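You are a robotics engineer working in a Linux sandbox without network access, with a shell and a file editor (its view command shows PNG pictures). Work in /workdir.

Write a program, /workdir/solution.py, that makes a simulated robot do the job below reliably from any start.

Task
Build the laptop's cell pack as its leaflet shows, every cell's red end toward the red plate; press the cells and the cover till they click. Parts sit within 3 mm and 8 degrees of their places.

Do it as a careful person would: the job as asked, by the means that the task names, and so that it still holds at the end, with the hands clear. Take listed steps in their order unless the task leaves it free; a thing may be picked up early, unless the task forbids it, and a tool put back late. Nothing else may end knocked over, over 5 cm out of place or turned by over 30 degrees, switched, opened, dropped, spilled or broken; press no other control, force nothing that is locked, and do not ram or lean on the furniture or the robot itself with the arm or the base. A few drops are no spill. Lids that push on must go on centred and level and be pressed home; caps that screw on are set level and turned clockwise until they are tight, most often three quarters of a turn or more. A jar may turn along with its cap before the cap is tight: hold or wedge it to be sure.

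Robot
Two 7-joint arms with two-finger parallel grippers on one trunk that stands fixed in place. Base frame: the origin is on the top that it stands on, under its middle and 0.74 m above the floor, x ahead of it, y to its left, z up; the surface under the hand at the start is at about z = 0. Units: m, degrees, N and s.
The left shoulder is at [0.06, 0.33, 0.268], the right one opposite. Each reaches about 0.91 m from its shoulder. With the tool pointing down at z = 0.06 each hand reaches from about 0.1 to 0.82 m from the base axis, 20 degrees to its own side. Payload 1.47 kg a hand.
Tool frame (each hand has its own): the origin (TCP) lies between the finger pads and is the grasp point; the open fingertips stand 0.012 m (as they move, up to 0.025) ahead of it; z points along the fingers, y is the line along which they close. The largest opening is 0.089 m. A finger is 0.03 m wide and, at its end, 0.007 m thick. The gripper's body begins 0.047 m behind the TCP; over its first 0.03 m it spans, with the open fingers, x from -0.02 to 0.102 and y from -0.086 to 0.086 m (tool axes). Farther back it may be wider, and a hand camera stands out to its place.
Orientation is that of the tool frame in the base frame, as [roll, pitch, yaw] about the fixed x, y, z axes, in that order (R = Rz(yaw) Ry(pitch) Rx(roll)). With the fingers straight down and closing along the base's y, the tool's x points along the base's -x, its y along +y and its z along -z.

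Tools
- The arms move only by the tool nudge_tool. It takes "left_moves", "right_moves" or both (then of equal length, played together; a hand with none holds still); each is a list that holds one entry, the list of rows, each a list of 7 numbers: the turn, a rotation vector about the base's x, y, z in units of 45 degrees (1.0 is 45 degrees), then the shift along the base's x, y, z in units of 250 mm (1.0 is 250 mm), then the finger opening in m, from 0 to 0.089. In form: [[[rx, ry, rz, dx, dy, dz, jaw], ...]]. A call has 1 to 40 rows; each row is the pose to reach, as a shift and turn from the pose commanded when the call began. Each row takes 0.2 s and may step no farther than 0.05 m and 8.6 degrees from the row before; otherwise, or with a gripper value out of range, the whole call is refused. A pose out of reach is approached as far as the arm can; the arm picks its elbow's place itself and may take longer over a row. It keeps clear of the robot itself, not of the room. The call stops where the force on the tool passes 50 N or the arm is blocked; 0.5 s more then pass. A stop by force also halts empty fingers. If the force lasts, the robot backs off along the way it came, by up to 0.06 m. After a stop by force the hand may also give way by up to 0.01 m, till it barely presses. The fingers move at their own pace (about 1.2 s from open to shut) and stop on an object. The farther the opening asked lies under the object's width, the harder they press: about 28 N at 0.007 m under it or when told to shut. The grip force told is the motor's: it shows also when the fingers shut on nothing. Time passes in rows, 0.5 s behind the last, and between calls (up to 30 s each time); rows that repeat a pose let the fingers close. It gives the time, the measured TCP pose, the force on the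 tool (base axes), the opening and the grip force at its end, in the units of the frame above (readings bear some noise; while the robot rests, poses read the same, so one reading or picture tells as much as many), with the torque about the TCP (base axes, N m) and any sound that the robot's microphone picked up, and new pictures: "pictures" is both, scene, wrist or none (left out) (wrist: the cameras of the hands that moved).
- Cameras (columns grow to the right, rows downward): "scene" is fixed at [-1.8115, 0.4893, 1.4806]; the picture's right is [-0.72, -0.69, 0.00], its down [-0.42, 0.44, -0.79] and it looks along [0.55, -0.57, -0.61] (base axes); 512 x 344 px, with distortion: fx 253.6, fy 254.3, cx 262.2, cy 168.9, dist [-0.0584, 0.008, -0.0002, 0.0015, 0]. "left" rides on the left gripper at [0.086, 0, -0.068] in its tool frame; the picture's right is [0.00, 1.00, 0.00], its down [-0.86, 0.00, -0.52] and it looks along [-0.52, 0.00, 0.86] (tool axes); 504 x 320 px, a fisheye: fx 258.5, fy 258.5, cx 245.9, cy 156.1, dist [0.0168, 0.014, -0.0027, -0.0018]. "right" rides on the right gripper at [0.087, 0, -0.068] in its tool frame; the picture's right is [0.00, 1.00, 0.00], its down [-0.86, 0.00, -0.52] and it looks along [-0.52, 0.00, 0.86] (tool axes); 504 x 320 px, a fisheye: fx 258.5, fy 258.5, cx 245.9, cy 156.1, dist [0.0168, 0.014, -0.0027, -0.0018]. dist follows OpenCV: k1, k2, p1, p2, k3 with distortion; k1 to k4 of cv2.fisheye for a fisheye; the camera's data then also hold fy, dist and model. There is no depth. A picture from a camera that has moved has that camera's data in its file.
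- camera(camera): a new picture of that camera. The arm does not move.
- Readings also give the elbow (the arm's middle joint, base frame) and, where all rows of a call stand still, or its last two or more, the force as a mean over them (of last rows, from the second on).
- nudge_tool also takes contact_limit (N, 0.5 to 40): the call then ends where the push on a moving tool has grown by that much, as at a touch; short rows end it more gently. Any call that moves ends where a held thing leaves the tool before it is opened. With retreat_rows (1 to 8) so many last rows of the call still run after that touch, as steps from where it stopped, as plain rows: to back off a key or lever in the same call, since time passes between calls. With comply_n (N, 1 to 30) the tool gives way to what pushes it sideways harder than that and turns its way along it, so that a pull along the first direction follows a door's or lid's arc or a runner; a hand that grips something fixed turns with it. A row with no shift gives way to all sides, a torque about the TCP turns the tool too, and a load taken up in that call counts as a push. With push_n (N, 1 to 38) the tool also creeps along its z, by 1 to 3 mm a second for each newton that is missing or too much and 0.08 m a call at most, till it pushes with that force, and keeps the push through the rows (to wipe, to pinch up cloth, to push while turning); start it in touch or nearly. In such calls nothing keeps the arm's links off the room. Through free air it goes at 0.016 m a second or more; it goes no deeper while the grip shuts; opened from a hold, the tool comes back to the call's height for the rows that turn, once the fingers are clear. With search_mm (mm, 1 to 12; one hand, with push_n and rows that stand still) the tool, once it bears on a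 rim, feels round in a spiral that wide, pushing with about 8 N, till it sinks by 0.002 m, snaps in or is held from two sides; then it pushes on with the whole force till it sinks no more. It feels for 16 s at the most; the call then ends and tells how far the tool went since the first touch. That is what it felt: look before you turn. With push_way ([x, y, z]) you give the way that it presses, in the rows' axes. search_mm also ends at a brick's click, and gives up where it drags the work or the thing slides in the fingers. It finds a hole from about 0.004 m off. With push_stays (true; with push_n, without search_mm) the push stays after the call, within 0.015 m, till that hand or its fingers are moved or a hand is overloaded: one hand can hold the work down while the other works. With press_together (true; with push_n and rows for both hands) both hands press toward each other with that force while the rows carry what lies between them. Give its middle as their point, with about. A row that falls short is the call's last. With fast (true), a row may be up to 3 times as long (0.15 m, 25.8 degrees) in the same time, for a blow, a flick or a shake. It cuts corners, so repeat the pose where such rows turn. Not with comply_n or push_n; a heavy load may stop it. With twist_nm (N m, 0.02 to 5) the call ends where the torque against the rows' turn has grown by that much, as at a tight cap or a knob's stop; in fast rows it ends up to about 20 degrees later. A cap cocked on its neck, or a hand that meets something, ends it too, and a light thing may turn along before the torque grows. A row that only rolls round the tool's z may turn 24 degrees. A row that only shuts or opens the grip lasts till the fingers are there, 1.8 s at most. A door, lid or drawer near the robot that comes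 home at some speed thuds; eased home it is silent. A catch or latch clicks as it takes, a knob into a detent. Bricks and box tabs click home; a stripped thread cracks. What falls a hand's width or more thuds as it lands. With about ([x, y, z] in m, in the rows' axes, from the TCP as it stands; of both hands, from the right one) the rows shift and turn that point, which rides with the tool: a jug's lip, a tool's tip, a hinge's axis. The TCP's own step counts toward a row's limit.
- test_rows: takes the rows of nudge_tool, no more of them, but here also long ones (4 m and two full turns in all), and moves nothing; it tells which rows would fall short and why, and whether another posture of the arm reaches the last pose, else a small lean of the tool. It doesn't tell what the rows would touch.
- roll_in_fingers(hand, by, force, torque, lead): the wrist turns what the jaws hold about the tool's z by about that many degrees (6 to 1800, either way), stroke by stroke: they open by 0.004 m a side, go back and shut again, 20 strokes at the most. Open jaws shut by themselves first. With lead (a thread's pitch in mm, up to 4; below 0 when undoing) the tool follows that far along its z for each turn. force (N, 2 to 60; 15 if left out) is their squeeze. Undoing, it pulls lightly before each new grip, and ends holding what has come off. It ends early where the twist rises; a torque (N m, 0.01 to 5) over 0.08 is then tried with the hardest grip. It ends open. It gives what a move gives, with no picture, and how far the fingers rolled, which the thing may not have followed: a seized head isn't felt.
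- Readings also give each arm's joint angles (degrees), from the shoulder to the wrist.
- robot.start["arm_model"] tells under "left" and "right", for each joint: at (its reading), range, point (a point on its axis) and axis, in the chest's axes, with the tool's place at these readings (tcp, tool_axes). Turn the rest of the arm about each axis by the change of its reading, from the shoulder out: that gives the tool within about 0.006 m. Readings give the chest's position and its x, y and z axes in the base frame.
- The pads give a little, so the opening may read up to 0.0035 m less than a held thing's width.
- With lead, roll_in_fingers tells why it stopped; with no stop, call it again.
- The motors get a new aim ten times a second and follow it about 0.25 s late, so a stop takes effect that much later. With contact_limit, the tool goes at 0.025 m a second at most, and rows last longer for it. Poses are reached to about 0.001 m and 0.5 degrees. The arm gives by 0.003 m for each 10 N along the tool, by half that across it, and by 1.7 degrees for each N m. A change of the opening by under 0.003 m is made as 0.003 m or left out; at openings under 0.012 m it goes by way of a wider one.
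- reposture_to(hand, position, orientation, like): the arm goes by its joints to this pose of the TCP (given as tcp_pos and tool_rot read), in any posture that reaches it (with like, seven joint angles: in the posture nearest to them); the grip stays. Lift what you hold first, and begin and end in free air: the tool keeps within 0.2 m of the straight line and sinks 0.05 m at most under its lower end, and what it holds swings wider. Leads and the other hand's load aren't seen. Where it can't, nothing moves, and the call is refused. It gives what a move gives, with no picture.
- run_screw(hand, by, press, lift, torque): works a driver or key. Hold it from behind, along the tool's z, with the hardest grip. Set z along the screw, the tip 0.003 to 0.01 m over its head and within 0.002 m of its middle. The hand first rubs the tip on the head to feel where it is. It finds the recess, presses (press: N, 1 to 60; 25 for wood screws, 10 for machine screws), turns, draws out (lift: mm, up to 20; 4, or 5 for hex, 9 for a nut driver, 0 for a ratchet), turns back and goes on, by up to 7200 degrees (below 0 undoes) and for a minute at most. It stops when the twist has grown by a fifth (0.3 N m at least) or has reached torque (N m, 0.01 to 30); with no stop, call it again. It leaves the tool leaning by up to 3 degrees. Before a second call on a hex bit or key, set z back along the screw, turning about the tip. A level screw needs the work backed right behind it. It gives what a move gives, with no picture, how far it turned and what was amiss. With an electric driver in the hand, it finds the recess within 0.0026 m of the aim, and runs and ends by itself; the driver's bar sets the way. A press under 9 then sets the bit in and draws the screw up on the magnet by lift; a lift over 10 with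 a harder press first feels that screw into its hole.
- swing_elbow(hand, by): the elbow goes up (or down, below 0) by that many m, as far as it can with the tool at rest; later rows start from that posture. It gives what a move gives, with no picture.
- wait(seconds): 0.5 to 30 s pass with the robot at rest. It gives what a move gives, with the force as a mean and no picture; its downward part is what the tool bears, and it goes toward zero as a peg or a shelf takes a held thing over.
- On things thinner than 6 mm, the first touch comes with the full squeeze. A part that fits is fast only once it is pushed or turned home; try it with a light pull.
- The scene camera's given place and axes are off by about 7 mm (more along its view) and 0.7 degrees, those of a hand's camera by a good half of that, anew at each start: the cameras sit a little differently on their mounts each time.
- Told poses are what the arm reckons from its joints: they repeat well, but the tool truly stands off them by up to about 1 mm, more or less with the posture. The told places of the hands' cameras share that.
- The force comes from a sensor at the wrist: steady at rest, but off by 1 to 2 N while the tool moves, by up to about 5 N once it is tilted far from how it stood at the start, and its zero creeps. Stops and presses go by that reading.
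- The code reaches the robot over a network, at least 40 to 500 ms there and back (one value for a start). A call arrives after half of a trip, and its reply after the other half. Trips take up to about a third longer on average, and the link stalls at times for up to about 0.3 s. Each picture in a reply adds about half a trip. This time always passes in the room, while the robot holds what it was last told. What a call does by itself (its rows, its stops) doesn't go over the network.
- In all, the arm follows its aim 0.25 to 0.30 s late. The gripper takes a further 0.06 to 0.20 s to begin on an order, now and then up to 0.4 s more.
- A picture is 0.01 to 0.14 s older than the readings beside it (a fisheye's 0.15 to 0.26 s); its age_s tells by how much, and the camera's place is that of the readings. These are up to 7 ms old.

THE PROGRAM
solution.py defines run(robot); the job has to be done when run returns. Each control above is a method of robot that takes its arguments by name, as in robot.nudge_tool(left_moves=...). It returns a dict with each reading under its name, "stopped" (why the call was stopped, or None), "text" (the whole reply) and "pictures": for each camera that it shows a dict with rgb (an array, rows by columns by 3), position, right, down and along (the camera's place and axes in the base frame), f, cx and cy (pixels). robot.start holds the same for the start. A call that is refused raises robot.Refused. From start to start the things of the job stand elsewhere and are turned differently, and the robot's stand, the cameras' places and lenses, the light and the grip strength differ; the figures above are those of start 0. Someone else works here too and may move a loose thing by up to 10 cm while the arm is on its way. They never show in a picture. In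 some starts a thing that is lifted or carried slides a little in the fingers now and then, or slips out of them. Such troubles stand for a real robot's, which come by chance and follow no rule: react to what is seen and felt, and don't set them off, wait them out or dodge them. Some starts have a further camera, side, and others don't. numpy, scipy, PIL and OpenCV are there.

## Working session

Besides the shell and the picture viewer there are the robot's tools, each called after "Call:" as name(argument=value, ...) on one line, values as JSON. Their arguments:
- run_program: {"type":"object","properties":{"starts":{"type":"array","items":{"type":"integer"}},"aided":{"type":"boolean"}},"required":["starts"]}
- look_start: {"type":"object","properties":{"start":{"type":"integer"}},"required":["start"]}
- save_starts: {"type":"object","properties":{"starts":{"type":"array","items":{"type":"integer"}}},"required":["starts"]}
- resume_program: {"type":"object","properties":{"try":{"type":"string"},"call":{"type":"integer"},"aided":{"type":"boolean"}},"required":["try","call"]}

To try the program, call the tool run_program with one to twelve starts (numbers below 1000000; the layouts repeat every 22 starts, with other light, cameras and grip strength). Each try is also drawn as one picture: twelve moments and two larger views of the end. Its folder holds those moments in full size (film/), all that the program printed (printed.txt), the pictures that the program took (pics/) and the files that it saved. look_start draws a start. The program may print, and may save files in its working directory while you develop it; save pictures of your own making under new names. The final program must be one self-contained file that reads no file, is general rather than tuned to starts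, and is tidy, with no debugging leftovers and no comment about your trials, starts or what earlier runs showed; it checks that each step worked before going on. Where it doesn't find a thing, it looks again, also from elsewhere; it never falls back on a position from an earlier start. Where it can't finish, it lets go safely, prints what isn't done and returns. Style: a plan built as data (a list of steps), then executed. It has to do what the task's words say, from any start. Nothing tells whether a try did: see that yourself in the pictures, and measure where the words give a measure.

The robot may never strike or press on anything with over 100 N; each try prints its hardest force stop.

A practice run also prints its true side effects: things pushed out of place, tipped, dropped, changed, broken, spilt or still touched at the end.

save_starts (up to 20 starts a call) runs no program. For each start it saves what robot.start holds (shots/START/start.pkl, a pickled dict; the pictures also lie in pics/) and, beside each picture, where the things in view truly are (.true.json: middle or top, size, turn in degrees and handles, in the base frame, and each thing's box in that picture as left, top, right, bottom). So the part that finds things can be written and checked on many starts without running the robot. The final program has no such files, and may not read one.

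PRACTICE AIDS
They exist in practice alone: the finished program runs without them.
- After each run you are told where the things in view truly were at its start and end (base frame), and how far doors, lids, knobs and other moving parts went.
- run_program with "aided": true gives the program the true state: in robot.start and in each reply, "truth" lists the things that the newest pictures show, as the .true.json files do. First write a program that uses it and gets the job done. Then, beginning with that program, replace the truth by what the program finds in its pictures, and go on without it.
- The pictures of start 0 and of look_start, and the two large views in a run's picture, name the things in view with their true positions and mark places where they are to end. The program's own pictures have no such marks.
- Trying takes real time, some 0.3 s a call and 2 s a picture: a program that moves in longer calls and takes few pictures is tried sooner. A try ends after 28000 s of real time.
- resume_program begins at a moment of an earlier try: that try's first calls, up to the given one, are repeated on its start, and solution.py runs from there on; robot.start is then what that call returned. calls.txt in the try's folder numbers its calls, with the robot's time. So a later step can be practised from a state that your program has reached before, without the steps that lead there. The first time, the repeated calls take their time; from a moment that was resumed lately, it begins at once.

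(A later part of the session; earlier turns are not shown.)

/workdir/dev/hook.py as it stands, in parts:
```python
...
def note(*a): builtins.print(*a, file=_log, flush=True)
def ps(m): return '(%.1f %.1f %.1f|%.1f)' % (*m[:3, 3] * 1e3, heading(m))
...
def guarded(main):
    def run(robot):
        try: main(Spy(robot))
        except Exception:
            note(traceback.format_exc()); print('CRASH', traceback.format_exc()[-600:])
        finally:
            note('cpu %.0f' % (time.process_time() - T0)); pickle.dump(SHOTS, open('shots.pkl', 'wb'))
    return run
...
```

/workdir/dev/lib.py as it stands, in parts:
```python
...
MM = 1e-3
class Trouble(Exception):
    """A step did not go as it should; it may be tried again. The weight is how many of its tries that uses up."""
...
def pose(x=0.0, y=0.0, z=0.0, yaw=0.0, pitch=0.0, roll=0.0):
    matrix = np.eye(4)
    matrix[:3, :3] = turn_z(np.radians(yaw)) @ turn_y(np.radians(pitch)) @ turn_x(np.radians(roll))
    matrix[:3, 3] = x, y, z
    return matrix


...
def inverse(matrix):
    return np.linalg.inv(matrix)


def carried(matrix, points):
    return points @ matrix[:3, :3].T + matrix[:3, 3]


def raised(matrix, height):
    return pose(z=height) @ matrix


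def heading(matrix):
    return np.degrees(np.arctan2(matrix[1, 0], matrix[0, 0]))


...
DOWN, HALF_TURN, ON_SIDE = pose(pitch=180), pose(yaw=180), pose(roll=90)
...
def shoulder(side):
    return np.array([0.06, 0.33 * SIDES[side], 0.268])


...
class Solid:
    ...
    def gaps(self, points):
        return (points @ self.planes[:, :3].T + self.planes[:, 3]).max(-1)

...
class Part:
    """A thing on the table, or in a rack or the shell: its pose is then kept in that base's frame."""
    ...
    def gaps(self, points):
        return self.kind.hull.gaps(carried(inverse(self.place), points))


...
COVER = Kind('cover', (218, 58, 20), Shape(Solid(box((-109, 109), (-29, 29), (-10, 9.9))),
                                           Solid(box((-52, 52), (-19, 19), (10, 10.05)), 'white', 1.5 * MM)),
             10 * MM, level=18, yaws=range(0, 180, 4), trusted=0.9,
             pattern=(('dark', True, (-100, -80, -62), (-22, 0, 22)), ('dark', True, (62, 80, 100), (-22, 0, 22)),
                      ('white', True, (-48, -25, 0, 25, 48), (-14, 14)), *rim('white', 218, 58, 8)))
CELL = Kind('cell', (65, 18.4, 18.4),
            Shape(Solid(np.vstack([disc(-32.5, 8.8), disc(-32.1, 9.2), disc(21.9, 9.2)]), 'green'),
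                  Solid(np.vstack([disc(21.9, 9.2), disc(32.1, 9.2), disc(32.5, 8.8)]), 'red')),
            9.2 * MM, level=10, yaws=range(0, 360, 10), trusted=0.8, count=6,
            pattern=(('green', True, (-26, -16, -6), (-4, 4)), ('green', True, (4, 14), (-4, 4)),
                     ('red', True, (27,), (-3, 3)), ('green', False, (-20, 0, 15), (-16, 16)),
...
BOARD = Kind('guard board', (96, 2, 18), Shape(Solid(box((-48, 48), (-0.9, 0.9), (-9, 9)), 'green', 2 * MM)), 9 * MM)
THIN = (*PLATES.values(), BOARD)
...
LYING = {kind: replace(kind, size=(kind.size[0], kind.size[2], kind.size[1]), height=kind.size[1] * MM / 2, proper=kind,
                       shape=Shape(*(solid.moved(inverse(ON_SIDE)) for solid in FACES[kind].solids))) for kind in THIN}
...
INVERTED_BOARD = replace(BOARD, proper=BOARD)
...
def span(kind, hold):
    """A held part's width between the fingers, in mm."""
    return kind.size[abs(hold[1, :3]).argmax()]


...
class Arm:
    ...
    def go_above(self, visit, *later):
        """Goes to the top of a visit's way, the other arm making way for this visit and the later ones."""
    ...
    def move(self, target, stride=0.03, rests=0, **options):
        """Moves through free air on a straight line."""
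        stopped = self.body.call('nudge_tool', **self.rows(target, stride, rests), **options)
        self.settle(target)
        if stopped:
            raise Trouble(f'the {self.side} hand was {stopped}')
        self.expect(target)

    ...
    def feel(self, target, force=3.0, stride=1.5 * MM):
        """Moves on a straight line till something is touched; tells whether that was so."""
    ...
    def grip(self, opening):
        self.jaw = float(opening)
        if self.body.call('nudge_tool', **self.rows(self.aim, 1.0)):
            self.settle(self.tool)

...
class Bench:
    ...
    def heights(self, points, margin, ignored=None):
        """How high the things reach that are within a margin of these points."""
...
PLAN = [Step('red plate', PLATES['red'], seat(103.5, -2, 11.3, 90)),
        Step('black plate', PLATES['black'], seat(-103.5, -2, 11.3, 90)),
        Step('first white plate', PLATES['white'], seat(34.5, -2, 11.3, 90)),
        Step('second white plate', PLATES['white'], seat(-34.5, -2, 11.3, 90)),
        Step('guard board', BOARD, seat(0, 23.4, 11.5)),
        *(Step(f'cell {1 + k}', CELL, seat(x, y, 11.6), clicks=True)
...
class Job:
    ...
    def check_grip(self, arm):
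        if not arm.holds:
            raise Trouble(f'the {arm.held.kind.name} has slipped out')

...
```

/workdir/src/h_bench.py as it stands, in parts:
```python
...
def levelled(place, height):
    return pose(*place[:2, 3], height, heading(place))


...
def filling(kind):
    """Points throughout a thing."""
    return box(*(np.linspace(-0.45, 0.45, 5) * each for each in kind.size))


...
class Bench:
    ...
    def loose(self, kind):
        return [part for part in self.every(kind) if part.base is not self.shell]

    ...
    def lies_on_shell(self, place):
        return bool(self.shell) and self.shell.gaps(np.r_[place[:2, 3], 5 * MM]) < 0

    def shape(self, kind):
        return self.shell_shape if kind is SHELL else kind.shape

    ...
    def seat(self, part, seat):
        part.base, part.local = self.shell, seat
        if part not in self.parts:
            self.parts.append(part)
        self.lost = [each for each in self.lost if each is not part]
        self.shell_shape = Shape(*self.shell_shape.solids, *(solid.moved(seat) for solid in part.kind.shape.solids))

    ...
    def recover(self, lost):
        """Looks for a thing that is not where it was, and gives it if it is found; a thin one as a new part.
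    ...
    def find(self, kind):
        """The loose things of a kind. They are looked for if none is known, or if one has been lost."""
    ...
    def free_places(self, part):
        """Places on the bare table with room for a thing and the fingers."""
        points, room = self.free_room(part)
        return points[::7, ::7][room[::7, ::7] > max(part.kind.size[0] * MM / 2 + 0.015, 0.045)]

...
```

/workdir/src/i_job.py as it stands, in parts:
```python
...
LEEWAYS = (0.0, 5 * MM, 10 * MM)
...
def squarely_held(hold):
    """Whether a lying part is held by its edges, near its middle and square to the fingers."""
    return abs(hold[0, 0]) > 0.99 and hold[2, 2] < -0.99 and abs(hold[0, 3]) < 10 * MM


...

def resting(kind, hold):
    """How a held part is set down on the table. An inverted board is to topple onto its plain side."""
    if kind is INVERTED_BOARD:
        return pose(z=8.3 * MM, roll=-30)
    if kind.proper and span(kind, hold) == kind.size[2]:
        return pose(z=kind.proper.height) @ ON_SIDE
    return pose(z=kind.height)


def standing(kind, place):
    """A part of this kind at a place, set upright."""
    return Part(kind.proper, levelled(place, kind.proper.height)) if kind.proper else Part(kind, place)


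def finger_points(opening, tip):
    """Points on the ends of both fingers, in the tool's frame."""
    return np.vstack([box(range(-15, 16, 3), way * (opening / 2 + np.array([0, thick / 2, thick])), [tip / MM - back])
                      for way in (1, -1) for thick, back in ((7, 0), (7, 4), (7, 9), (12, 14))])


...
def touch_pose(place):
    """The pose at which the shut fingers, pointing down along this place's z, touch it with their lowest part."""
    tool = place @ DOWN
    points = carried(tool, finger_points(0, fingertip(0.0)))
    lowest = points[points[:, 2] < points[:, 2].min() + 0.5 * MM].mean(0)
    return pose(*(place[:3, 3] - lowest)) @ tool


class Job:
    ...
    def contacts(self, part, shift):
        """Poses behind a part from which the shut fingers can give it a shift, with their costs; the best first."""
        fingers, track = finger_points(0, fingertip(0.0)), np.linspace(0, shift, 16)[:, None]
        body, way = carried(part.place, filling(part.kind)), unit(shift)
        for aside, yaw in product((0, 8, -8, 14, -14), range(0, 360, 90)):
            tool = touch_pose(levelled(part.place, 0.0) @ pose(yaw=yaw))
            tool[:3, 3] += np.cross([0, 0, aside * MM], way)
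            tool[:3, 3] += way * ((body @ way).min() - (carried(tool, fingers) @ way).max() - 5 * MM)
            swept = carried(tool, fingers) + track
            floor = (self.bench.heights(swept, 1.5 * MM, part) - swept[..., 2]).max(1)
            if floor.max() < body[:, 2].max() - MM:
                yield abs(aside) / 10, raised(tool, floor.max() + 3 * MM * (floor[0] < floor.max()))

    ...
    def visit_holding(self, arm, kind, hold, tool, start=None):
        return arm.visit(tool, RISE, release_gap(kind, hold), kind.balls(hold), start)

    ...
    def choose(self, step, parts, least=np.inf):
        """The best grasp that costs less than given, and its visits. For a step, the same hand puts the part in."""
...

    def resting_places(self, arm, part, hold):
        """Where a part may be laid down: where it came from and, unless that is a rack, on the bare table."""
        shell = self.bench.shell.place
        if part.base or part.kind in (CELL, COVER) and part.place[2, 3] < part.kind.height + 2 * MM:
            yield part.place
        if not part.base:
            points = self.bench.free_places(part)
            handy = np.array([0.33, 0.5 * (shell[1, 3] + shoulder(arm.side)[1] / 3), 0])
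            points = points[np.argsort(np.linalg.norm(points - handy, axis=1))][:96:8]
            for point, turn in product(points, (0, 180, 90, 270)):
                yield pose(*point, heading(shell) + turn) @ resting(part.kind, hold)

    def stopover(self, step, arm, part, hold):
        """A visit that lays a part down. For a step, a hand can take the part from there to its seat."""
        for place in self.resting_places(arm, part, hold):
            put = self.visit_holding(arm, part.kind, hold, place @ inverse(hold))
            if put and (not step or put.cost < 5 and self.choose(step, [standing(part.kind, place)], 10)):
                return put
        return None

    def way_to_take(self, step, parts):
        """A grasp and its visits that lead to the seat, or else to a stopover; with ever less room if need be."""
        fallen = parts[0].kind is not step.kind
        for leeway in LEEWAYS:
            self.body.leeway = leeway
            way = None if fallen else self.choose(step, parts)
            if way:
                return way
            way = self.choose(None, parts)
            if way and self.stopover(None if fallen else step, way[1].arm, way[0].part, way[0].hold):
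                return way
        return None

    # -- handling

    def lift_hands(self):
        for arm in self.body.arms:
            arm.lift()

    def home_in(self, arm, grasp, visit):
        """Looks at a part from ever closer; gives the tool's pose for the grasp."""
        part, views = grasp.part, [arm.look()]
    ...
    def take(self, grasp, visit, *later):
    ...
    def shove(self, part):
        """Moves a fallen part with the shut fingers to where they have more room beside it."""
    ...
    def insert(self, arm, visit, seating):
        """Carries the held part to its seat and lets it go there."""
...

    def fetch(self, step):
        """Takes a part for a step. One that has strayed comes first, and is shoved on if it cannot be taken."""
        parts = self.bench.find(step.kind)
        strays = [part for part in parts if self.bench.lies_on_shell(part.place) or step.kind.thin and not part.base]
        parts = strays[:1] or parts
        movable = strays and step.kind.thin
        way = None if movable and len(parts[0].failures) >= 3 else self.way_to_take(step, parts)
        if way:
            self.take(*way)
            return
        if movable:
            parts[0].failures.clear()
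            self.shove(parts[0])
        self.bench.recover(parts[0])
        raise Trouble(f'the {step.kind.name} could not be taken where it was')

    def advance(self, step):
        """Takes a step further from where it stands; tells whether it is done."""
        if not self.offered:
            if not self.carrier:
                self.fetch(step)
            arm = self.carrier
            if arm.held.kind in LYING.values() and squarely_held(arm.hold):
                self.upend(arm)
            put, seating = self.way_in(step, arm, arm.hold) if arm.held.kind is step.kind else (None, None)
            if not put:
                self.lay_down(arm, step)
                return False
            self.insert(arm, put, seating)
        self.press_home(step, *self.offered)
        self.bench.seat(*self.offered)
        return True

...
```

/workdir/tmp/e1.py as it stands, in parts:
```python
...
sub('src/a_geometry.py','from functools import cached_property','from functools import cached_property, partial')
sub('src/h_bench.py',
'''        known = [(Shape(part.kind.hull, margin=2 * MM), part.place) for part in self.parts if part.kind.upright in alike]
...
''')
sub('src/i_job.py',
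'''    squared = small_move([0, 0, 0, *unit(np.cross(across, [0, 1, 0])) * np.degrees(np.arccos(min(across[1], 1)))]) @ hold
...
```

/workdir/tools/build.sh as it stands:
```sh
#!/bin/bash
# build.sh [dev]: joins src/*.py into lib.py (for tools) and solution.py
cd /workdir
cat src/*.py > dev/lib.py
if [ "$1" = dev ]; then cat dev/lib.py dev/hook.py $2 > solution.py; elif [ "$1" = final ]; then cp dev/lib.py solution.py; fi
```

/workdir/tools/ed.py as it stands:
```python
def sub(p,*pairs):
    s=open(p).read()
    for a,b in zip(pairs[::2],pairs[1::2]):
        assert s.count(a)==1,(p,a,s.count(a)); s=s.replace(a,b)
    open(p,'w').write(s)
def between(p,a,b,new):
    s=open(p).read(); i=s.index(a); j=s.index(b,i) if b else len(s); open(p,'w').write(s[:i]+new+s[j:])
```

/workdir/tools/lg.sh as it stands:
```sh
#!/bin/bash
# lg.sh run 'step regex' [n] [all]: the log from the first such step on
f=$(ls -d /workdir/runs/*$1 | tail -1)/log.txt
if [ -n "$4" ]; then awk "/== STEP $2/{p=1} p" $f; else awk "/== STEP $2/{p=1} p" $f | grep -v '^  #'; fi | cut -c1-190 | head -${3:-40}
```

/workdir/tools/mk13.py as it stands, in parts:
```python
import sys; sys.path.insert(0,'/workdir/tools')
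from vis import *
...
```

```bash
cd /workdir; tools/lg.sh 047_start3 'guard' 400 | grep -v 'strays\|STEP\|track\|recover' | cut -c1-150 | head -50
```

```text
 take guard board (427.8 -133.6 14.0|-88.9) right grasp (0.0 0.0 28.0|180.0) lean -0 0 open 20 cost 0.0 0.5 ['0.4']
!! DROP guard board 2 (187.1 28.0 79.1|67.6)
!! TROUBLE in advance : the guard board has slipped out
!! stray guard board lying (201.1 19.9 1.0|-112.2) t0 raw z0.9 ERR[0.12 0.91 0.  ] tilt90
 shove
!! stray guard board lying (200.3 19.8 1.0|-113.6) t0 raw z1.1 ERR[-0.67  0.85  0.  ] tilt90
!! TROUBLE in fetch : the guard board could not be taken where it was
 shove
!! stray guard board lying (199.7 19.8 1.0|-113.1) t0 raw z0.1 ERR[-1.34  0.85  0.  ] tilt90
!! TROUBLE in fetch : the guard board could not be taken where it was
 shove
!! stray guard board lying (200.1 16.3 1.0|-112.0) t0 raw z0.7 ERR[0.1  0.29 0.  ] tilt90
!! TROUBLE in fetch : the guard board could not be taken where it was
 shove
!! stray guard board lying (143.2 -124.2 1.0|-111.5) t0 raw z0.9 ERR[-0.76  0.8   0.  ] tilt90
!! TROUBLE in fetch : the guard board could not be taken where it was
 take guard board (143.2 -124.2 1.0|-111.5) left grasp (0.0 0.0 23.5|0.0) lean 0 -0 open 26 cost 0.0 0.4 []
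 upend
!! STOP 548 stopped (left hand): the held thing left the tool; the commanded pose is now the measured one
!! TROUBLE in travel : the left arm was stopped on its way: stopped (left hand): the held thing left the tool; the commanded pose is now the measured 
!! stray guard board lying (227.4 350.6 1.0|-18.0) t0 raw z0.8 ERR[-1.59 -0.39  0.  ] tilt90
 shove
#573 reposture_to REFUSED it found no way there; nothing moved [  2. -43. -28. 128.  59.  59.  85.]
#578 reposture_to REFUSED it found no way there; nothing moved [ 79. -46. -51. 168. 136. -54. 139.]
#580 reposture_to REFUSED it found no way there; nothing moved [ 79. -46. -51. 168. 136. -54. 139.]
#582 reposture_to REFUSED it found no way there; nothing moved [ 79. -46. -51. 168. 136. -54. 139.]
#584 reposture_to REFUSED it found no way there; nothing moved [ 79. -46. -51. 168. 136. -54. 139.]
!! TROUBLE in move : the left hand falls short
#586 reposture_to REFUSED it found no way there; nothing moved [ 79. -46. -51. 168. 136. -54. 139.]
!! TROUBLE in move : the left hand falls short
!! TROUBLE in travel : the left arm does not get to its posture
 shove
#593 reposture_to REFUSED it found no way there; nothing moved [  53.   58.   44.   65.  -38.   71. -157.]
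#595 reposture_to REFUSED it found no way there; nothing moved [  53.   58.   44.   65.  -38.   71. -157.]
#597 reposture_to REFUSED it found no way there; nothing moved [  53.   58.   44.   65.  -38.   71. -157.]
#599 reposture_to REFUSED it found no way there; nothing moved [  53.   58.   44.   65.  -38.   71. -157.]
!! TROUBLE in move : the right hand falls short
#601 reposture_to REFUSED it found no way there; nothing moved [  53.   58.   44.   65.  -38.   71. -157.]
!! TROUBLE in move : the right hand falls short
#603 reposture_to REFUSED it found no way there; nothing moved [  53.   58.   44.   65.  -38.   71. -157.]
!! TROUBLE in move : the right hand falls short
!! TROUBLE in travel : the right arm does not get to its posture
 shove
#614 reposture_to REFUSED it found no way there; nothing moved [ 79. -46. -51. 168. 136. -54. -41.]
#616 reposture_to REFUSED it found no way there; nothing moved [ 79. -46. -51. 168. 136. -54. -41.]
#618 reposture_to REFUSED it found no way there; nothing moved [ 79. -46. -51. 168. 136. -54. -41.]
#620 reposture_to REFUSED it found no way there; nothing moved [ 79. -46. -51. 168. 136. -54. -41.]
!! TROUBLE in move : the left hand falls short
#622 reposture_to REFUSED it found no way there; nothing moved [ 79. -46. -51. 168. 136. -54. -41.]
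!! TROUBLE in move : the left hand falls short
```

```bash
cd /workdir; tools/lg.sh 047_start9 'first' 400 | grep -v 'STEP\|track\|recover' | cut -c1-170 | head -60
```

```text
 take white plate (378.8 92.6 13.8|-0.8) right grasp (0.0 0.0 27.2|180.0) lean -0 0 open 18 cost 0.0 0.2 ['0.7']
!! DROP first white plate 1 (289.6 -37.2 124.6|178.4)
!! TROUBLE in advance : the white plate has slipped out
   strays [167, 168, 169] 0.75 m0.97 (303.2 -77.0 2.4|-78.4) t90 
   strays [167, 168, 169, 170, 171] 0.64 m0.89 (303.2 -76.8 2.3|-78.5) t90 | 0.01 m0.18 (320.9 -87.4 2.1|11.9) t90 
!! stray white plate lying (303.2 -76.8 1.4|-78.5) t0 raw z2.3 ERR[ 0.17 -0.75 -0.6 ] tilt90
 take white plate (303.2 -76.8 1.4|-78.5) right grasp (0.0 0.0 23.1|-180.0) lean -0 0 open 22 cost 0.5 0.8 []
!! TROUBLE in take : the fingers do not get down beside the white plate
 take white plate (303.3 -77.3 1.3|-78.6) right grasp (0.0 0.0 23.2|-0.0) lean -0 0 open 22 cost 0.5 1.4 []
!! TROUBLE in take : the fingers do not get down beside the white plate
 take white plate (303.0 -75.4 1.2|-78.4) left grasp (0.0 0.0 23.3|-0.0) lean -0 0 open 22 cost 0.5 2.0 []
!! TROUBLE in take : the fingers do not get down beside the white plate
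 shove
   strays [178, 179, 180] 0.79 m0.98 (305.7 -91.1 2.0|-78.2) t90 | 0.03 m0.24 (309.6 -74.6 19.1|89.0) t90 
   strays [178, 179, 180, 181, 182] 0.68 m0.92 (305.7 -91.2 2.0|-78.2) t90 
!! stray white plate lying (305.7 -91.2 1.4|-78.2) t0 raw z2.0 ERR[-1.26 -0.16 -0.6 ] tilt90
!! TROUBLE in fetch : the white plate could not be taken where it was
 take white plate (305.7 -91.2 1.4|-78.2) left grasp (-0.0 0.0 21.1|90.0) lean -0 0 open 55 cost 1.0 0.4 []
 lay_down
   strays [185, 186, 187] 0.81 m0.99 (443.2 12.1 2.0|-91.8) t90 | 0.03 m0.28 (458.7 26.0 1.7|-2.2) t90 | 0.03 m0.29 (457.7 -2.7 1.8|-2.1) t90 
   strays [185, 186, 187, 188, 189] 0.72 m0.94 (443.2 12.0 1.8|88.2) t90 | 0.03 m0.28 (459.0 25.8 1.5|-1.9) t90 | 0.03 m0.28 (457.9 -2.9 1.6|-2.0) t90 
!! stray white plate lying (443.2 12.0 1.4|88.2) t0 raw z1.8 ERR[-0.75 -0.04 -0.6 ] tilt90
 take white plate (443.2 12.0 1.4|88.2) left grasp (0.0 0.0 21.1|90.0) lean -0 0 open 55 cost 1.0 1.0 []
!! STOP 709 stopped in row 1 (left hand): the held thing left the tool; the commanded pose is now the measured one
   strays [192, 193, 194]  
!! TROUBLE in take : the white plate is not between the fingers
   strays [195, 196, 197] 0.05 m0.44 (359.0 102.0 5.8|-91.3) t90 | 0.02 m0.31 (359.3 129.2 5.9|-91.1) t90 | 0.02 m0.33 (363.6 156.9 13.4|89.0) t0 
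   strays [195, 196, 197, 198, 199]  
   strays [200, 201, 202] 0.03 m0.37 (366.0 126.2 13.4|-90.5) t0 
   strays [203, 204, 205]  
   strays [206, 207, 208]  
   strays [209, 210, 211]  
   strays [212, 213, 214] 0.05 m0.47 (232.3 116.6 4.4|-89.4) t90 | 0.00 m0.00 (224.5 135.1 -3.9|-89.7) t0 | 0.00 m0.00 (224.3 157.1 -4.0|-89.6) t0 
   strays [212, 213, 214, 215, 216]  
   strays [217, 218, 219]  
   strays [220, 221, 222]  
   strays [223, 224, 225]  
!! TROUBLE in travel : the left arm does not get to its posture
   strays [226, 227, 228] 0.08 m0.50 (106.6 296.3 10.8|59.4) t29 | 0.03 m0.32 (74.0 274.5 8.8|17.0) t0 | 0.03 m0.31 (77.2 275.5 8.7|18.2) t0 
   strays [226, 227, 228] 0.08 m0.49 (106.7 296.3 11.0|59.1) t29 | 0.05 m0.46 (93.6 273.2 15.0|-18.5) t68 | 0.03 m0.33 (78.3 272.1 18.2|17.6) t90 
   strays [229, 230, 231] 0.03 m0.40 (232.5 205.6 5.0|-86.0) t90 
 take white plate (380.2 212.3 13.8|-0.7) left grasp (0.0 0.0 27.2|180.0) lean -0 0 open 18 cost 0.0 1.0 ['0.3']
 insert
   book white plate ERR[-1.4 0.0 -0.0|-0.2] tilt0
 press_home
   over left (34.5 -2.0 44.6|-90.0) lean 0
   strays [237, 238, 239] 0.05 m0.43 (358.3 103.8 5.2|89.1) t90 | 0.03 m0.33 (359.1 129.1 5.7|88.8) t90 
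   strays [237, 238, 239, 240, 241]  
   strays [242, 243, 244] 0.09 m0.65 (369.8 90.9 22.7|74.7) t32 | 0.05 m0.48 (353.0 118.4 7.9|86.3) t42 | 0.03 m0.38 (365.6 132.4 13.4|89.1) t0 
   strays [242, 243, 244, 245, 246]  
   strays [242, 243, 244, 247, 248]  
   strays [249, 250, 251]  
   strays [252, 253, 254]  
   strays [255, 256, 257]  
   strays [258, 259, 260]  
   strays [261, 262, 263]  
   strays [264, 265, 266]  
   strays [267, 268, 269]  
!! TROUBLE in travel : the left arm does not get to its posture
   strays [270, 271, 272] 0.15 m0.62 (47.0 276.4 6.1|-14.8) t104 | 0.05 m0.38 (81.1 270.8 19.8|27.8) t0 | 0.05 m0.34 (69.0 271.8 15.5|14.0) t90 
```

```bash
cd /workdir; grep -n "stray guard board lying (227" runs/047_start3/log.txt | head -3; awk '/stray guard board lying \(227/{p=1} p' runs/047_start3/log.txt | grep -v 'strays\|STEP\|track\|recover\|REFUSED\|PIC\| rep [lr]\|falls short' | cut -c1-150 | sed -n 1,60p
```

```text
788:!! stray guard board lying (227.4 350.6 1.0|-18.0) t0 raw z0.8 ERR[-1.59 -0.39  0.  ] tilt90
914:!! stray guard board lying (227.9 350.8 1.0|-17.4) t0 raw z0.6 ERR[-1.09 -0.15  0.  ] tilt90
995:!! stray guard board lying (227.7 350.8 1.0|-17.4) t0 raw z0.5 ERR[-1.33 -0.19  0.  ] tilt90
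!! stray guard board lying (227.4 350.6 1.0|-18.0) t0 raw z0.8 ERR[-1.59 -0.39  0.  ] tilt90
  #569 t1362 nud r d[ 0.   0.  15.1] r0.0 n1 -> [227.3 349.8 100.2] g88.8 F[-0.8 -0.5  0.2]  
 shove
  #585 t1394 nud l d[-32.19  10.29  -2.99] r7.2 n2 -> [216.9 324.7  96.1] g88.8 F[-0.4 -0.4  0.5]  
  #587 t1396 nud l d[-10.77   2.79  -0.9 ] r2.5 n1 -> [217.1 324.7  96.1] g88.8 F[-0.5 -0.4  0.5]  
!! TROUBLE in travel : the left arm does not get to its posture
 shove
  #600 t1426 nud r d[-31.25  18.97 -23.74] r15.1 n3 -> [213.7 323.3 101.2] g88.8 F[-0.7 -0.5  0.3]  
  #602 t1428 nud r d[-7.57  4.19 -6.  ] r3.8 n1 -> [214.1 323.2 101.4] g88.8 F[-0.7 -0.6  0.3]  
  #604 t1430 nud r d[-7.97  4.29 -6.2 ] r3.9 n1 -> [214.1 323.2 101.4] g88.8 F[-0.7 -0.6  0.3]  
!! TROUBLE in travel : the right arm does not get to its posture
 shove
  #621 t1463 nud l d[-23.83   9.59  -1.11] r6.0 n2 -> [219.3 322.3  95.5] g88.8 F[-0.1 -0.5  0.4]  
  #623 t1464 nud l d[-13.17   5.19  -0.3 ] r3.2 n1 -> [219.4 322.3  95.5] g88.8 F[ 0.  -0.5  0.2]  
  #625 t1466 nud l d[-13.27   5.19  -0.3 ] r3.2 n1 -> [219.4 322.3  95.5] g88.8 F[-0.1 -0.4  0.3]  
!! TROUBLE in travel : the left arm does not get to its posture
 shove
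  #642 t1500 nud r d[-17.81   8.36 -19.1 ] r3.6 n2 -> [214.  323.6 104.7] g88.8 F[-0.6 -0.5  0.1]  
  #644 t1502 nud r d[-7.87  3.89 -9.5 ] r1.6 n1 -> [214.3 323.6 104.7] g88.8 F[-0.6 -0.5  0. ]  
  #646 t1504 nud r d[-8.17  3.89 -9.5 ] r1.6 n1 -> [214.3 323.6 104.7] g88.8 F[-0.5 -0.5  0. ]  
!! TROUBLE in travel : the right arm does not get to its posture
 shove
!! stray guard board lying (227.9 350.8 1.0|-17.4) t0 raw z0.6 ERR[-1.09 -0.15  0.  ] tilt90
!! TROUBLE in fetch : the guard board could not be taken where it was
  #664 t1558 nud r d[ 0.   0.  14.7] r0.0 n1 -> [227.6 350.7  99.2] g88.8 F[-0.7 -0.7 -0.3]  
 shove
!! stray guard board lying (228.0 350.8 1.0|-17.5) t0 raw z0.4 ERR[-0.96 -0.23  0.  ] tilt90
!! TROUBLE in fetch : the guard board could not be taken where it was
  #683 t1613 nud r d[ 0.   0.  15.3] r0.0 n1 -> [227.3 349.9  98.9] g88.8 F[-0.7 -0.7 -0.2]  
 shove
!! stray guard board lying (228.0 350.7 1.0|-17.5) t0 raw z0.4 ERR[-1.03 -0.26  0.  ] tilt90
!! TROUBLE in fetch : the guard board could not be taken where it was
  #701 t1666 nud r d[ 0.  0. 15.] r0.0 n1 -> [227.5 350.2 101.1] g88.8 F[-0.6 -0.6  0.3]  
 shove
!! stray guard board lying (227.7 350.8 1.0|-17.4) t0 raw z0.5 ERR[-1.33 -0.19  0.  ] tilt90
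!! TROUBLE in fetch : the guard board could not be taken where it was
  #718 t1718 nud r d[ 0.  0. 15.] r0.0 n1 -> [227.4 350.7 100.3] g88.8 F[-0.6 -0.5  0.1]  
 shove
!! stray guard board lying (227.9 350.8 1.0|-17.3) t0 raw z0.3 ERR[-1.05 -0.21  0.  ] tilt90
!! TROUBLE in fetch : the guard board could not be taken where it was
  #736 t1772 nud r d[ 0.   0.  15.2] r0.0 n1 -> [227.8 350.6  99.9] g88.8 F[-0.5 -0.5  0.2]  
 shove
!! stray guard board lying (227.9 350.8 1.0|-17.5) t0 raw z0.2 ERR[-1.05 -0.2   0.  ] tilt90
!! TROUBLE in fetch : the guard board could not be taken where it was
  #755 t1828 nud r d[ 0.   0.  14.7] r0.0 n1 -> [228.2 350.5  99.6] g88.8 F[-0.7 -0.7  0. ]  
 shove
!! stray guard board lying (228.0 350.7 1.0|-17.6) t0 raw z0.5 ERR[-1.03 -0.32  0.  ] tilt90
!! TROUBLE in fetch : the guard board could not be taken where it was
  #773 t1881 nud r d[ 0.   0.  14.9] r0.0 n1 -> [228.1 350.1  99.5] g88.8 F[-0.9 -0.3 -0.1]  
 shove
!! stray guard board lying (228.0 350.8 1.0|-17.4) t0 raw z0.7 ERR[-0.96 -0.23  0.  ] tilt90
!! TROUBLE in fetch : the guard board could not be taken where it was
  #790 t1932 nud r d[ 0.   0.  14.6] r0.0 n1 -> [228.1 351.2  99.9] g88.8 F[-1.2 -0.2  0.2]  
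 shove
!! stray guard board lying (228.0 350.8 1.0|-17.5) t0 raw z0.5 ERR[-0.95 -0.18  0.  ] tilt90
!! TROUBLE in fetch : the guard board could not be taken where it was
  #809 t1986 nud r d[ 0.   0.  14.8] r0.0 n1 -> [228.1 350.8 100.1] g88.8 F[-0.8 -0.1  0.2]  
 shove
!! stray guard board lying (227.8 350.8 1.0|-17.5) t0 raw z0.5 ERR[-1.24 -0.25  0.  ] tilt90
!! TROUBLE in fetch : the guard board could not be taken where it was
```

```bash
cd /workdir; awk '/DROP first white/{p=1} p' runs/047_start9/log.txt | grep -A9 ' take white plate (303.2\| take white plate (443' | cut -c1-170; grep -A3 '#708' runs/047_start9/log.txt | cut -c1-170
```

```text
 take white plate (303.2 -76.8 1.4|-78.5) right grasp (0.0 0.0 23.1|-180.0) lean -0 0 open 22 cost 0.5 0.8 []
  #632 t1193 rep r J[ 36 -10  11 152   3  38 -58] off 0 -> [303.3 -76.5  95. ] g88.5 F[ 0.5  0.3 -0.2]  
  #633 t1195 nud r d[0. 0. 0.] r0.0 n1 -> [303.2 -76.5  94.1] g21.5 F[ 0.2 -0.2  0. ]  
  #634 t1196 nud r d[0. 0. 0.] r0.0 n1 PIC172 -> [303.2 -76.4  94.1] g21.5 F[ 0.4  0.  -0.1]  
   track white plate True (303.3 -77.3 1.4|-78.4) p-0.0 ERR[1.3 -0.0 -0.6|9.6] tilt90 0.99
  #635 t1197 nud r d[  0.09  -0.52 -38.03] r0.1 n4 PIC173 -> [303.  -77.3  56.5] g21.5 F[ 0.2 -0.1 -0.1]  
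   track white plate True (303.3 -77.3 1.3|-78.6) p-0.0 ERR[1.4 0.0 -0.7|9.4] tilt90 0.99
  #636 t1198 nud r d[  0.06  -0.06 -12.06] r0.2 n1 -> [303.  -77.2  43.9] g21.5 F[ 0.3  0.1 -0.1]  
  #637 t1202 nud r d[  0.   0. -22.] r0.0 n15 lim2 -> [304.5 -77.   28.6] g21.5 F[0.7 0.2 0.5]  STOP stopped in row 14 (right hand): the force on the tool changed by as m
!! TROUBLE in take : the fingers do not get down beside the white plate
--
 take white plate (443.2 12.0 1.4|88.2) left grasp (0.0 0.0 21.1|90.0) lean -0 0 open 55 cost 1.0 1.0 []
  #702 t1346 rep l J[  32   16    8  121   -3   44 -140] off 3 -> [443.3  12.2  91.9] g88.7 F[-0.3  0.5 -0.8]  
  #703 t1348 nud l d[0. 0. 0.] r0.0 n1 -> [443.4  12.1  92.9] g54.8 F[-0.3  0.5 -0.9]  
  #704 t1348 nud l d[0. 0. 0.] r0.0 n1 PIC190 -> [443.4  12.2  92.9] g54.8 F[-0.4  0.5 -0.9]  
   track white plate True (443.6 11.9 1.4|88.2) p-0.0 ERR[-0.1 0.4 -0.6|116.2] tilt90 1.00
  #705 t1350 nud l d[  0.35  -0.08 -37.99] r0.0 n4 PIC191 -> [443.5  11.7  54.7] g54.8 F[-0.3  0.6 -0.9]  
   track white plate True (443.6 11.8 1.5|88.2) p-0.0 ERR[-0.2 0.4 -0.5|116.2] tilt90 0.99
  #706 t1351 nud l d[  0.01  -0.11 -11.91] r0.0 n1 -> [443.9  12.   42.6] g54.8 F[-0.3  0.6 -0.8]  
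  #707 t1355 nud l d[  0.   0. -22.] r0.0 n15 lim2 -> [443.8  11.7  22.2] g54.8 F[-0.4  0.7 -0.4]  STOP stopped in row 15 (left hand): the force on the tool changed by as
  #708 t1357 nud l d[ 0.   0.  -5.4] r0.0 n5 -> [443.6   9.7  21.2] g56.5 F[-5.2  1.6 10.3]  
  #708 t1357 nud l d[ 0.   0.  -5.4] r0.0 n5 -> [443.6   9.7  21.2] g56.5 F[-5.2  1.6 10.3]  
  #709 t1358 nud l d[0. 0. 0.] r0.0 n1 -> [445.9   9.1  24.3] g30.7 F[-0.6  1.9  3.1] thud STOP stopped in row 1 (left hand): the held thing left the tool; the commanded 
!! STOP 709 stopped in row 1 (left hand): the held thing left the tool; the commanded pose is now the measured one
  #710 t1360 nud l d[0. 0. 0.] r0.0 n1 -> [445.5   9.   23. ] g54.5 F[-0.2  0.7 -0.8]  
```

```bash
cd /workdir; for f in runs/0[34]*/log.txt; do awk -v f=$(basename $(dirname $f)) '/ take .* plate .*open 5[0-9]/{n=12; s=$0; sub(/.*grasp/,"",s); out=""; next} n>0{n--; if ($0 ~ /TROUBLE| lay_down| upend| insert/){print f, substr(s,1,60), "=>", substr($0,1,90); n=0} else if (n==1) n=2}' $f; done | tail -30
echo; for f in runs/04*/log.txt; do awk -v f=$(basename $(dirname $f)) '/ take .* (plate|board) .* [0-9]\.[0-9]\|.*open 2[26]/{n=12; next} n>0{n--; if ($0 ~ /TROUBLE| lay_down| upend| insert/){print substr($0,1,70); n=0} else if (n==1) n=2}' $f; done | sed 's/white\|red\|black/X/; s/left\|right/S/g' | sort | uniq -c
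```

```text
034_start21  (0.1 -5.3 21.4|90.0) lean -7 -0 open 55 cost 2.0 0.7 [] =>  lay_down
037_start18  (0.2 9.2 19.9|90.0) lean -3 -0 open 55 cost 2.0 1.1 [] =>  lay_down
037_start19  (-0.4 -11.5 23.1|-90.0) lean 12 -1 open 55 cost 5.5 0.4 [] => !! TROUBLE in take : the black plate is not where it was
037_start20  (0.0 3.2 23.8|90.0) lean 13 -0 open 55 cost 3.5 0.5 [] =>  lay_down
037_start21  (-0.1 8.1 20.9|-90.0) lean 0 -0 open 55 cost 2.0 1.1 [] =>  lay_down
037_start21  (0.2 8.3 20.7|-90.0) lean 1 0 open 55 cost 2.0 0.6 [] =>  lay_down
038_start18  (0.0 8.0 21.1|90.0) lean -0 0 open 55 cost 2.0 0.4 [] =>  lay_down
038_start19  (0.0 2.2 24.2|90.0) lean 15 0 open 55 cost 3.5 1.2 [] =>  lay_down
038_start3  (0.0 6.6 20.7|-90.0) lean 17 0 open 55 cost 1.0 0.4 [] =>  lay_down
038_start3  (0.0 -8.0 21.2|90.0) lean -0 0 open 55 cost 2.0 1.1 [] =>  lay_down
038_start7  (0.0 0.0 21.1|90.0) lean -0 0 open 55 cost 1.0 0.9 [] =>  lay_down
045_start34  (0.1 2.3 20.4|90.0) lean -6 -0 open 55 cost 1.0 2.5 [] =>  lay_down
047_start9  (-0.0 -8.0 21.1|90.0) lean -0 0 open 55 cost 2.0 0.4 [] =>  lay_down
047_start9  (0.0 0.0 21.1|90.0) lean -0 0 open 55 cost 1.0 1.1 [] =>  lay_down
047_start9  (0.0 0.0 21.1|-90.0) lean -0 0 open 55 cost 1.0 1.1 [] =>  lay_down
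047_start9  (0.0 0.0 21.1|-90.0) lean -0 0 open 55 cost 1.0 1.1 [] =>  lay_down
047_start9  (0.0 0.0 21.1|-90.0) lean -0 0 open 55 cost 1.0 0.9 [] =>  lay_down
047_start9  (0.0 -0.0 21.1|90.0) lean -0 0 open 55 cost 1.0 1.1 [] =>  lay_down
047_start9  (0.0 0.0 21.1|90.0) lean -0 0 open 55 cost 1.0 1.1 [] =>  lay_down
047_start9  (0.0 0.0 21.1|-90.0) lean -0 0 open 55 cost 1.0 1.1 [] =>  lay_down
047_start9  (0.0 0.0 21.1|90.0) lean -0 0 open 55 cost 1.0 0.9 [] =>  lay_down
047_start9  (0.0 0.0 21.1|90.0) lean -0 0 open 55 cost 1.0 1.0 [] =>  lay_down
047_start9  (0.0 0.0 21.1|-90.0) lean -0 0 open 55 cost 1.0 1.1 [] =>  lay_down
047_start9  (-0.0 0.0 21.1|-90.0) lean -0 0 open 55 cost 1.0 1.1 [] =>  lay_down
047_start9  (0.0 0.0 21.1|-90.0) lean -0 0 open 55 cost 1.0 0.9 [] =>  lay_down
047_start9  (0.0 0.0 21.1|90.0) lean -0 0 open 55 cost 1.0 1.1 [] =>  lay_down
047_start9  (0.0 0.0 21.1|-90.0) lean -0 0 open 55 cost 1.0 1.1 [] =>  lay_down
047_start9  (0.0 0.0 21.1|90.0) lean -0 0 open 55 cost 1.0 0.9 [] => !! TROUBLE in move : the left hand was stopped in row 2 (left hand): the held thing left t
047_start9  (-0.0 0.0 21.1|90.0) lean -0 0 open 55 cost 1.0 0.4 [] =>  lay_down
047_start9  (0.0 0.0 21.1|90.0) lean -0 0 open 55 cost 1.0 1.0 [] => !! TROUBLE in take : the white plate is not between the fingers

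      3  lay_down
      7  upend
      3 !! TROUBLE in take : the fingers do not get down beside the X plat
      3 !! TROUBLE in take : the fingers do not get down beside the X plate
      2 !! TROUBLE in take : the fingers do not get down beside the guard boar
```

```bash
cd /workdir; cp -r src tmp/src_v7; cat > tmp/e2.py <<'E'
import sys; sys.path.insert(0,'/workdir/tools')
from ed import *
between('src/i_job.py','def resting(kind, hold):','def finger_points(','''def resting(kind, hold):
    """How a held part is set down on the table, and what kind it is then. An inverted board is to topple over."""
    if kind is INVERTED_BOARD:
        return pose(z=8.3 * MM, roll=-30), LYING[BOARD]
    if kind not in LYING.values():
        return pose(z=kind.height), kind.upright
    if span(kind, hold) == kind.size[2]:
        return pose(z=kind.proper.height) @ ON_SIDE, kind.proper
    return pose(z=kind.height), kind


''')
between('src/i_job.py','    def resting_places(','    # -- handling','''    def resting_places(self, arm, part, hold):
        """Poses in which a part may be laid down, each with the part as it will then lie: where it came from, if that
        was a good place, and on the bare table."""
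        shell = self.bench.shell.place
        on_table = part.kind in (CELL, COVER) and part.place[2, 3] < part.kind.height + 2 * MM
        if part.base or on_table and part not in self.bench.in_the_way():
            yield part.place, Part(part.kind, part.place)
        if not part.base:
            points, (attitude, kind) = self.bench.free_places(part), resting(part.kind, hold)
            handy = np.array([0.33, 0.5 * (shell[1, 3] + shoulder(arm.side)[1] / 3), 0])
            points = points[np.argsort(np.linalg.norm(points - handy, axis=1))][:96:8]
            for point, turn in product(points, (0, 180, 90, 270)):
                place = pose(*point, heading(shell) + turn)
                yield place @ attitude, Part(kind, raised(place, kind.height))

    def leads_on(self, step, part):
        """Whether a hand can take a part further: a lying one squarely, and the step's own to its seat."""
        if part.kind in LYING.values():
            way = self.choose(None, [part], 2.5)
            return bool(way) and squarely_held(way[0].hold) and way[0].opening > part.kind.size[1] * MM + 6 * MM
        return bool(self.choose(step if part.kind is step.kind else None, [part], 10))

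    def stopover(self, step, arm, part, hold):
        """A visit that lays a part down; for a step, at a place that leads on."""
        for place, laid in self.resting_places(arm, part, hold):
            put = self.visit_holding(arm, part.kind, hold, place @ inverse(hold))
            if put and (not step or put.cost < 5 and self.leads_on(step, laid)):
                return put
        return None

    def way_to_take(self, step, parts):
        """A grasp and its visits that lead to the seat, or else to a stopover; with ever less room if need be."""
        ready = all(part.kind is step.kind for part in parts)
        for leeway in LEEWAYS:
            self.body.leeway = leeway
            way = self.choose(step, parts) if ready else None
            if way:
                return way
            way = self.choose(None, parts)
            if way and self.stopover(step if ready else None, way[1].arm, way[0].part, way[0].hold):
                return way
        return None

''')
between('src/i_job.py','    def fetch(self, step):','    def advance(','''    def fetch(self, step):
        """Takes a part for a step; one that has strayed comes first. What is in the way of a fallen part is taken
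        before it, and the part is shoved on if it cannot be taken."""
        parts = self.bench.find(step.kind)
        strays = [part for part in parts if self.bench.lies_on_shell(part.place) or step.kind.thin and not part.base]
        parts, fallen = strays[:1] or parts, bool(strays) and step.kind.thin
        choices = [parts]
        if fallen:
            choices = [[part] for part in self.bench.in_the_way() + parts if len(part.failures) < 3]
        for choice in choices:
            way = self.way_to_take(step, choice)
            if way:
                self.take(*way)
                return
        if fallen:
            parts[0].failures.clear()
            self.shove(parts[0])
        self.bench.recover(parts[0])
        raise Trouble(f'the {step.kind.name} could not be taken where it was')

''')
sub('src/i_job.py',
'''        for aside, yaw in product((0, 8, -8, 14, -14), range(0, 360, 90)):
            tool = touch_pose(levelled(part.place, 0.0) @ pose(yaw=yaw))
            tool[:3, 3] += np.cross([0, 0, aside * MM], way)
''','''        across = np.cross([0, 0, 1], way)
        for aside, yaw in product((0, 0.35, -0.35, 0.6, -0.6), range(0, 360, 90)):
            tool = touch_pose(levelled(part.place, 0.0) @ pose(yaw=yaw))
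            tool[:3, 3] += across * aside * (np.ptp(body @ across) / 2 + 0.015)
''',
'''yield abs(aside) / 10, raised(''','''yield 2.4 * abs(aside), raised(''')
sub('src/h_bench.py',
'''    def shape(self, kind):
''','''    def in_the_way(self):
        """The loose cells and the cover, where they leave no room for a finger beside a part that lies flat."""
        flat = [carried(part.place, filling(part.kind)) for part in self.parts if part.kind in LYING.values()]
        return [part for part in self.loose(CELL) + self.loose(COVER)
                if any(part.gaps(body).min() < 0.015 and body[:, 2].max() < part.place[2, 3] for body in flat)]

    def shape(self, kind):
''')
E
python3 tmp/e2.py; tools/build.sh; python3 tools/unused.py; cat dev/exp16.py; cat tools/mk13.py | head -30; grep -n "DROP\|upend\|STOP" runs/047_start3/log.txt | grep -v 'as much' | cut -c1-120 | tail; grep -n "stray guard board lying (227" -A3 runs/047_start3/log.txt | head -5 | cut -c1-120
```

```text
unused globally: ['_', 'run']
undefined: set()
long: [] blank3: 0
# drops the cover a few times on purpose
_insert = Job.insert; COUNT = [0]; RNG = [None]
def insert(self, arm, put, seating):
    if COUNT[0] >= 4: return _insert(self, arm, put, seating)
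    rng = RNG[0]; mode = (COUNT[0] + SEED) % 4; COUNT[0] += 1
    if mode in (1, 3):
        arm.other.park(put.balls())
        f = rng.uniform(.1, .7) if mode == 1 else rng.uniform(.7, .95)
        arm.travel(arm.joints + f * (put.way[-1] - arm.joints))
    elif mode == 2: arm.go_above(put)
    arm.move(raised(arm.aim, -rng.uniform(0, .035) * (mode in (0, 2))) @ pose(*rng.uniform(-.006, .006, 2), 0, 0, *rng.uniform(-12, 12, 2)))
    note('!! DROP', TAG[0], mode, ps(arm.tool)); arm.grip(.066); arm.grip(0.047)
    t = [t for t in arm.look().truth if 'cover' in t['name']]
    note('!! truly', t and (np.round(np.array(t[0]['centre']) * 1e3), t[0]['yaw'], t[0]['tilt']))
    self.check_grip(arm)
Job.insert = insert
_run = run
def main(robot):
    RNG[0] = np.random.default_rng(SEED + int(abs(robot.start['left_tcp_pos'][0]) * 1e5)); del PLAN[:-1]
    _run(robot)
SEED = 2
run = guarded(main)
import sys; sys.path.insert(0,'/workdir/tools')
from vis import *
S=shots(sys.argv[1]); m={s['hand']:s['mount'].tolist() for s in S}
open('/workdir/tmp/exp.py','w').write('MOUNTS=%r\n'%m+open('/workdir/dev/'+sys.argv[2]).read()+'\n'+'\n'.join(sys.argv[3:])+'\n')
122: upend
208:!! DROP black plate 1 (352.2 231.4 114.0|-166.5)
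291: upend
379:!! DROP first white plate 1 (230.5 136.8 56.0|-1.1)
475:!! DROP second white plate 3 (212.1 86.9 109.2|163.4)
512: upend
592:!! DROP guard board 2 (187.1 28.0 79.1|67.6)
757: upend
760:  #548 t1312 rep l J[ 48  11   9 136 -36 101  35] off 35 -> [296.4 242.8 159.8] g4.0 F[-0.5  1.7 -0.6]  STOP stopped
761:!! STOP 548 stopped (left hand): the held thing left the tool; the commanded pose is now the measured one
788:!! stray guard board lying (227.4 350.6 1.0|-18.0) t0 raw z0.8 ERR[-1.59 -0.39  0.  ] tilt90
789-  #569 t1362 nud r d[ 0.   0.  15.1] r0.0 n1 -> [227.3 349.8 100.2] g88.8 F[-0.8 -0.5  0.2]  
790-== STEP guard board cpu 167
791- shove
--
```

```bash
cd /workdir; cat > dev/exp17.py <<'E'

# lets each thin part fall flat beside a cell or the cover, once, on purpose
_insert = Job.insert; DROPPED = set(); RNG = [None]
def insert(self, arm, put, seating):
    if TAG[0] in DROPPED or arm.held.kind not in THIN: return _insert(self, arm, put, seating)
    DROPPED.add(TAG[0]); rng = RNG[0]; kind = arm.held.kind
    for _ in range(200):
        pool = self.bench.loose(COVER) if rng.random() < .35 else self.bench.loose(CELL)
        other = pool[rng.integers(len(pool))]; side = rng.choice([1, -1])
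        place = levelled(other.place, 0) @ pose(rng.uniform(-.2, .2) * other.kind.size[0] * MM, side * (other.kind.size[1] / 2 + 10) * MM, .014, rng.uniform(-6, 6), 0, -side * 35) @ pose(yaw=rng.choice([0, 180]))
        if self.bench.heights(carried(place, filling(kind)), .004, other).max() > 0: continue
        v = self.visit_holding(arm, kind, arm.hold, place @ inverse(arm.hold))
        if v and v.cost < 6: break
    arm.go_above(v); arm.feel(v.tool, 3, 3 * MM)
    note('!! DROP', TAG[0], 'beside', other.kind.name, ps(other.place), ps(place)); arm.grip(.013); arm.move(raised(arm.aim, .04)); arm.grip(0.0); self.check_grip(arm)
Job.insert = insert
_run = run
def main(robot):
    RNG[0] = np.random.default_rng(SEED + int(abs(robot.start['left_tcp_pos'][0]) * 1e5)); del PLAN[5:]; del PLAN[2:4]
    _run(robot)
SEED = 2
run = guarded(main)
E
tools/build.sh dev dev/exp17.py
```

```text
(no output)
```

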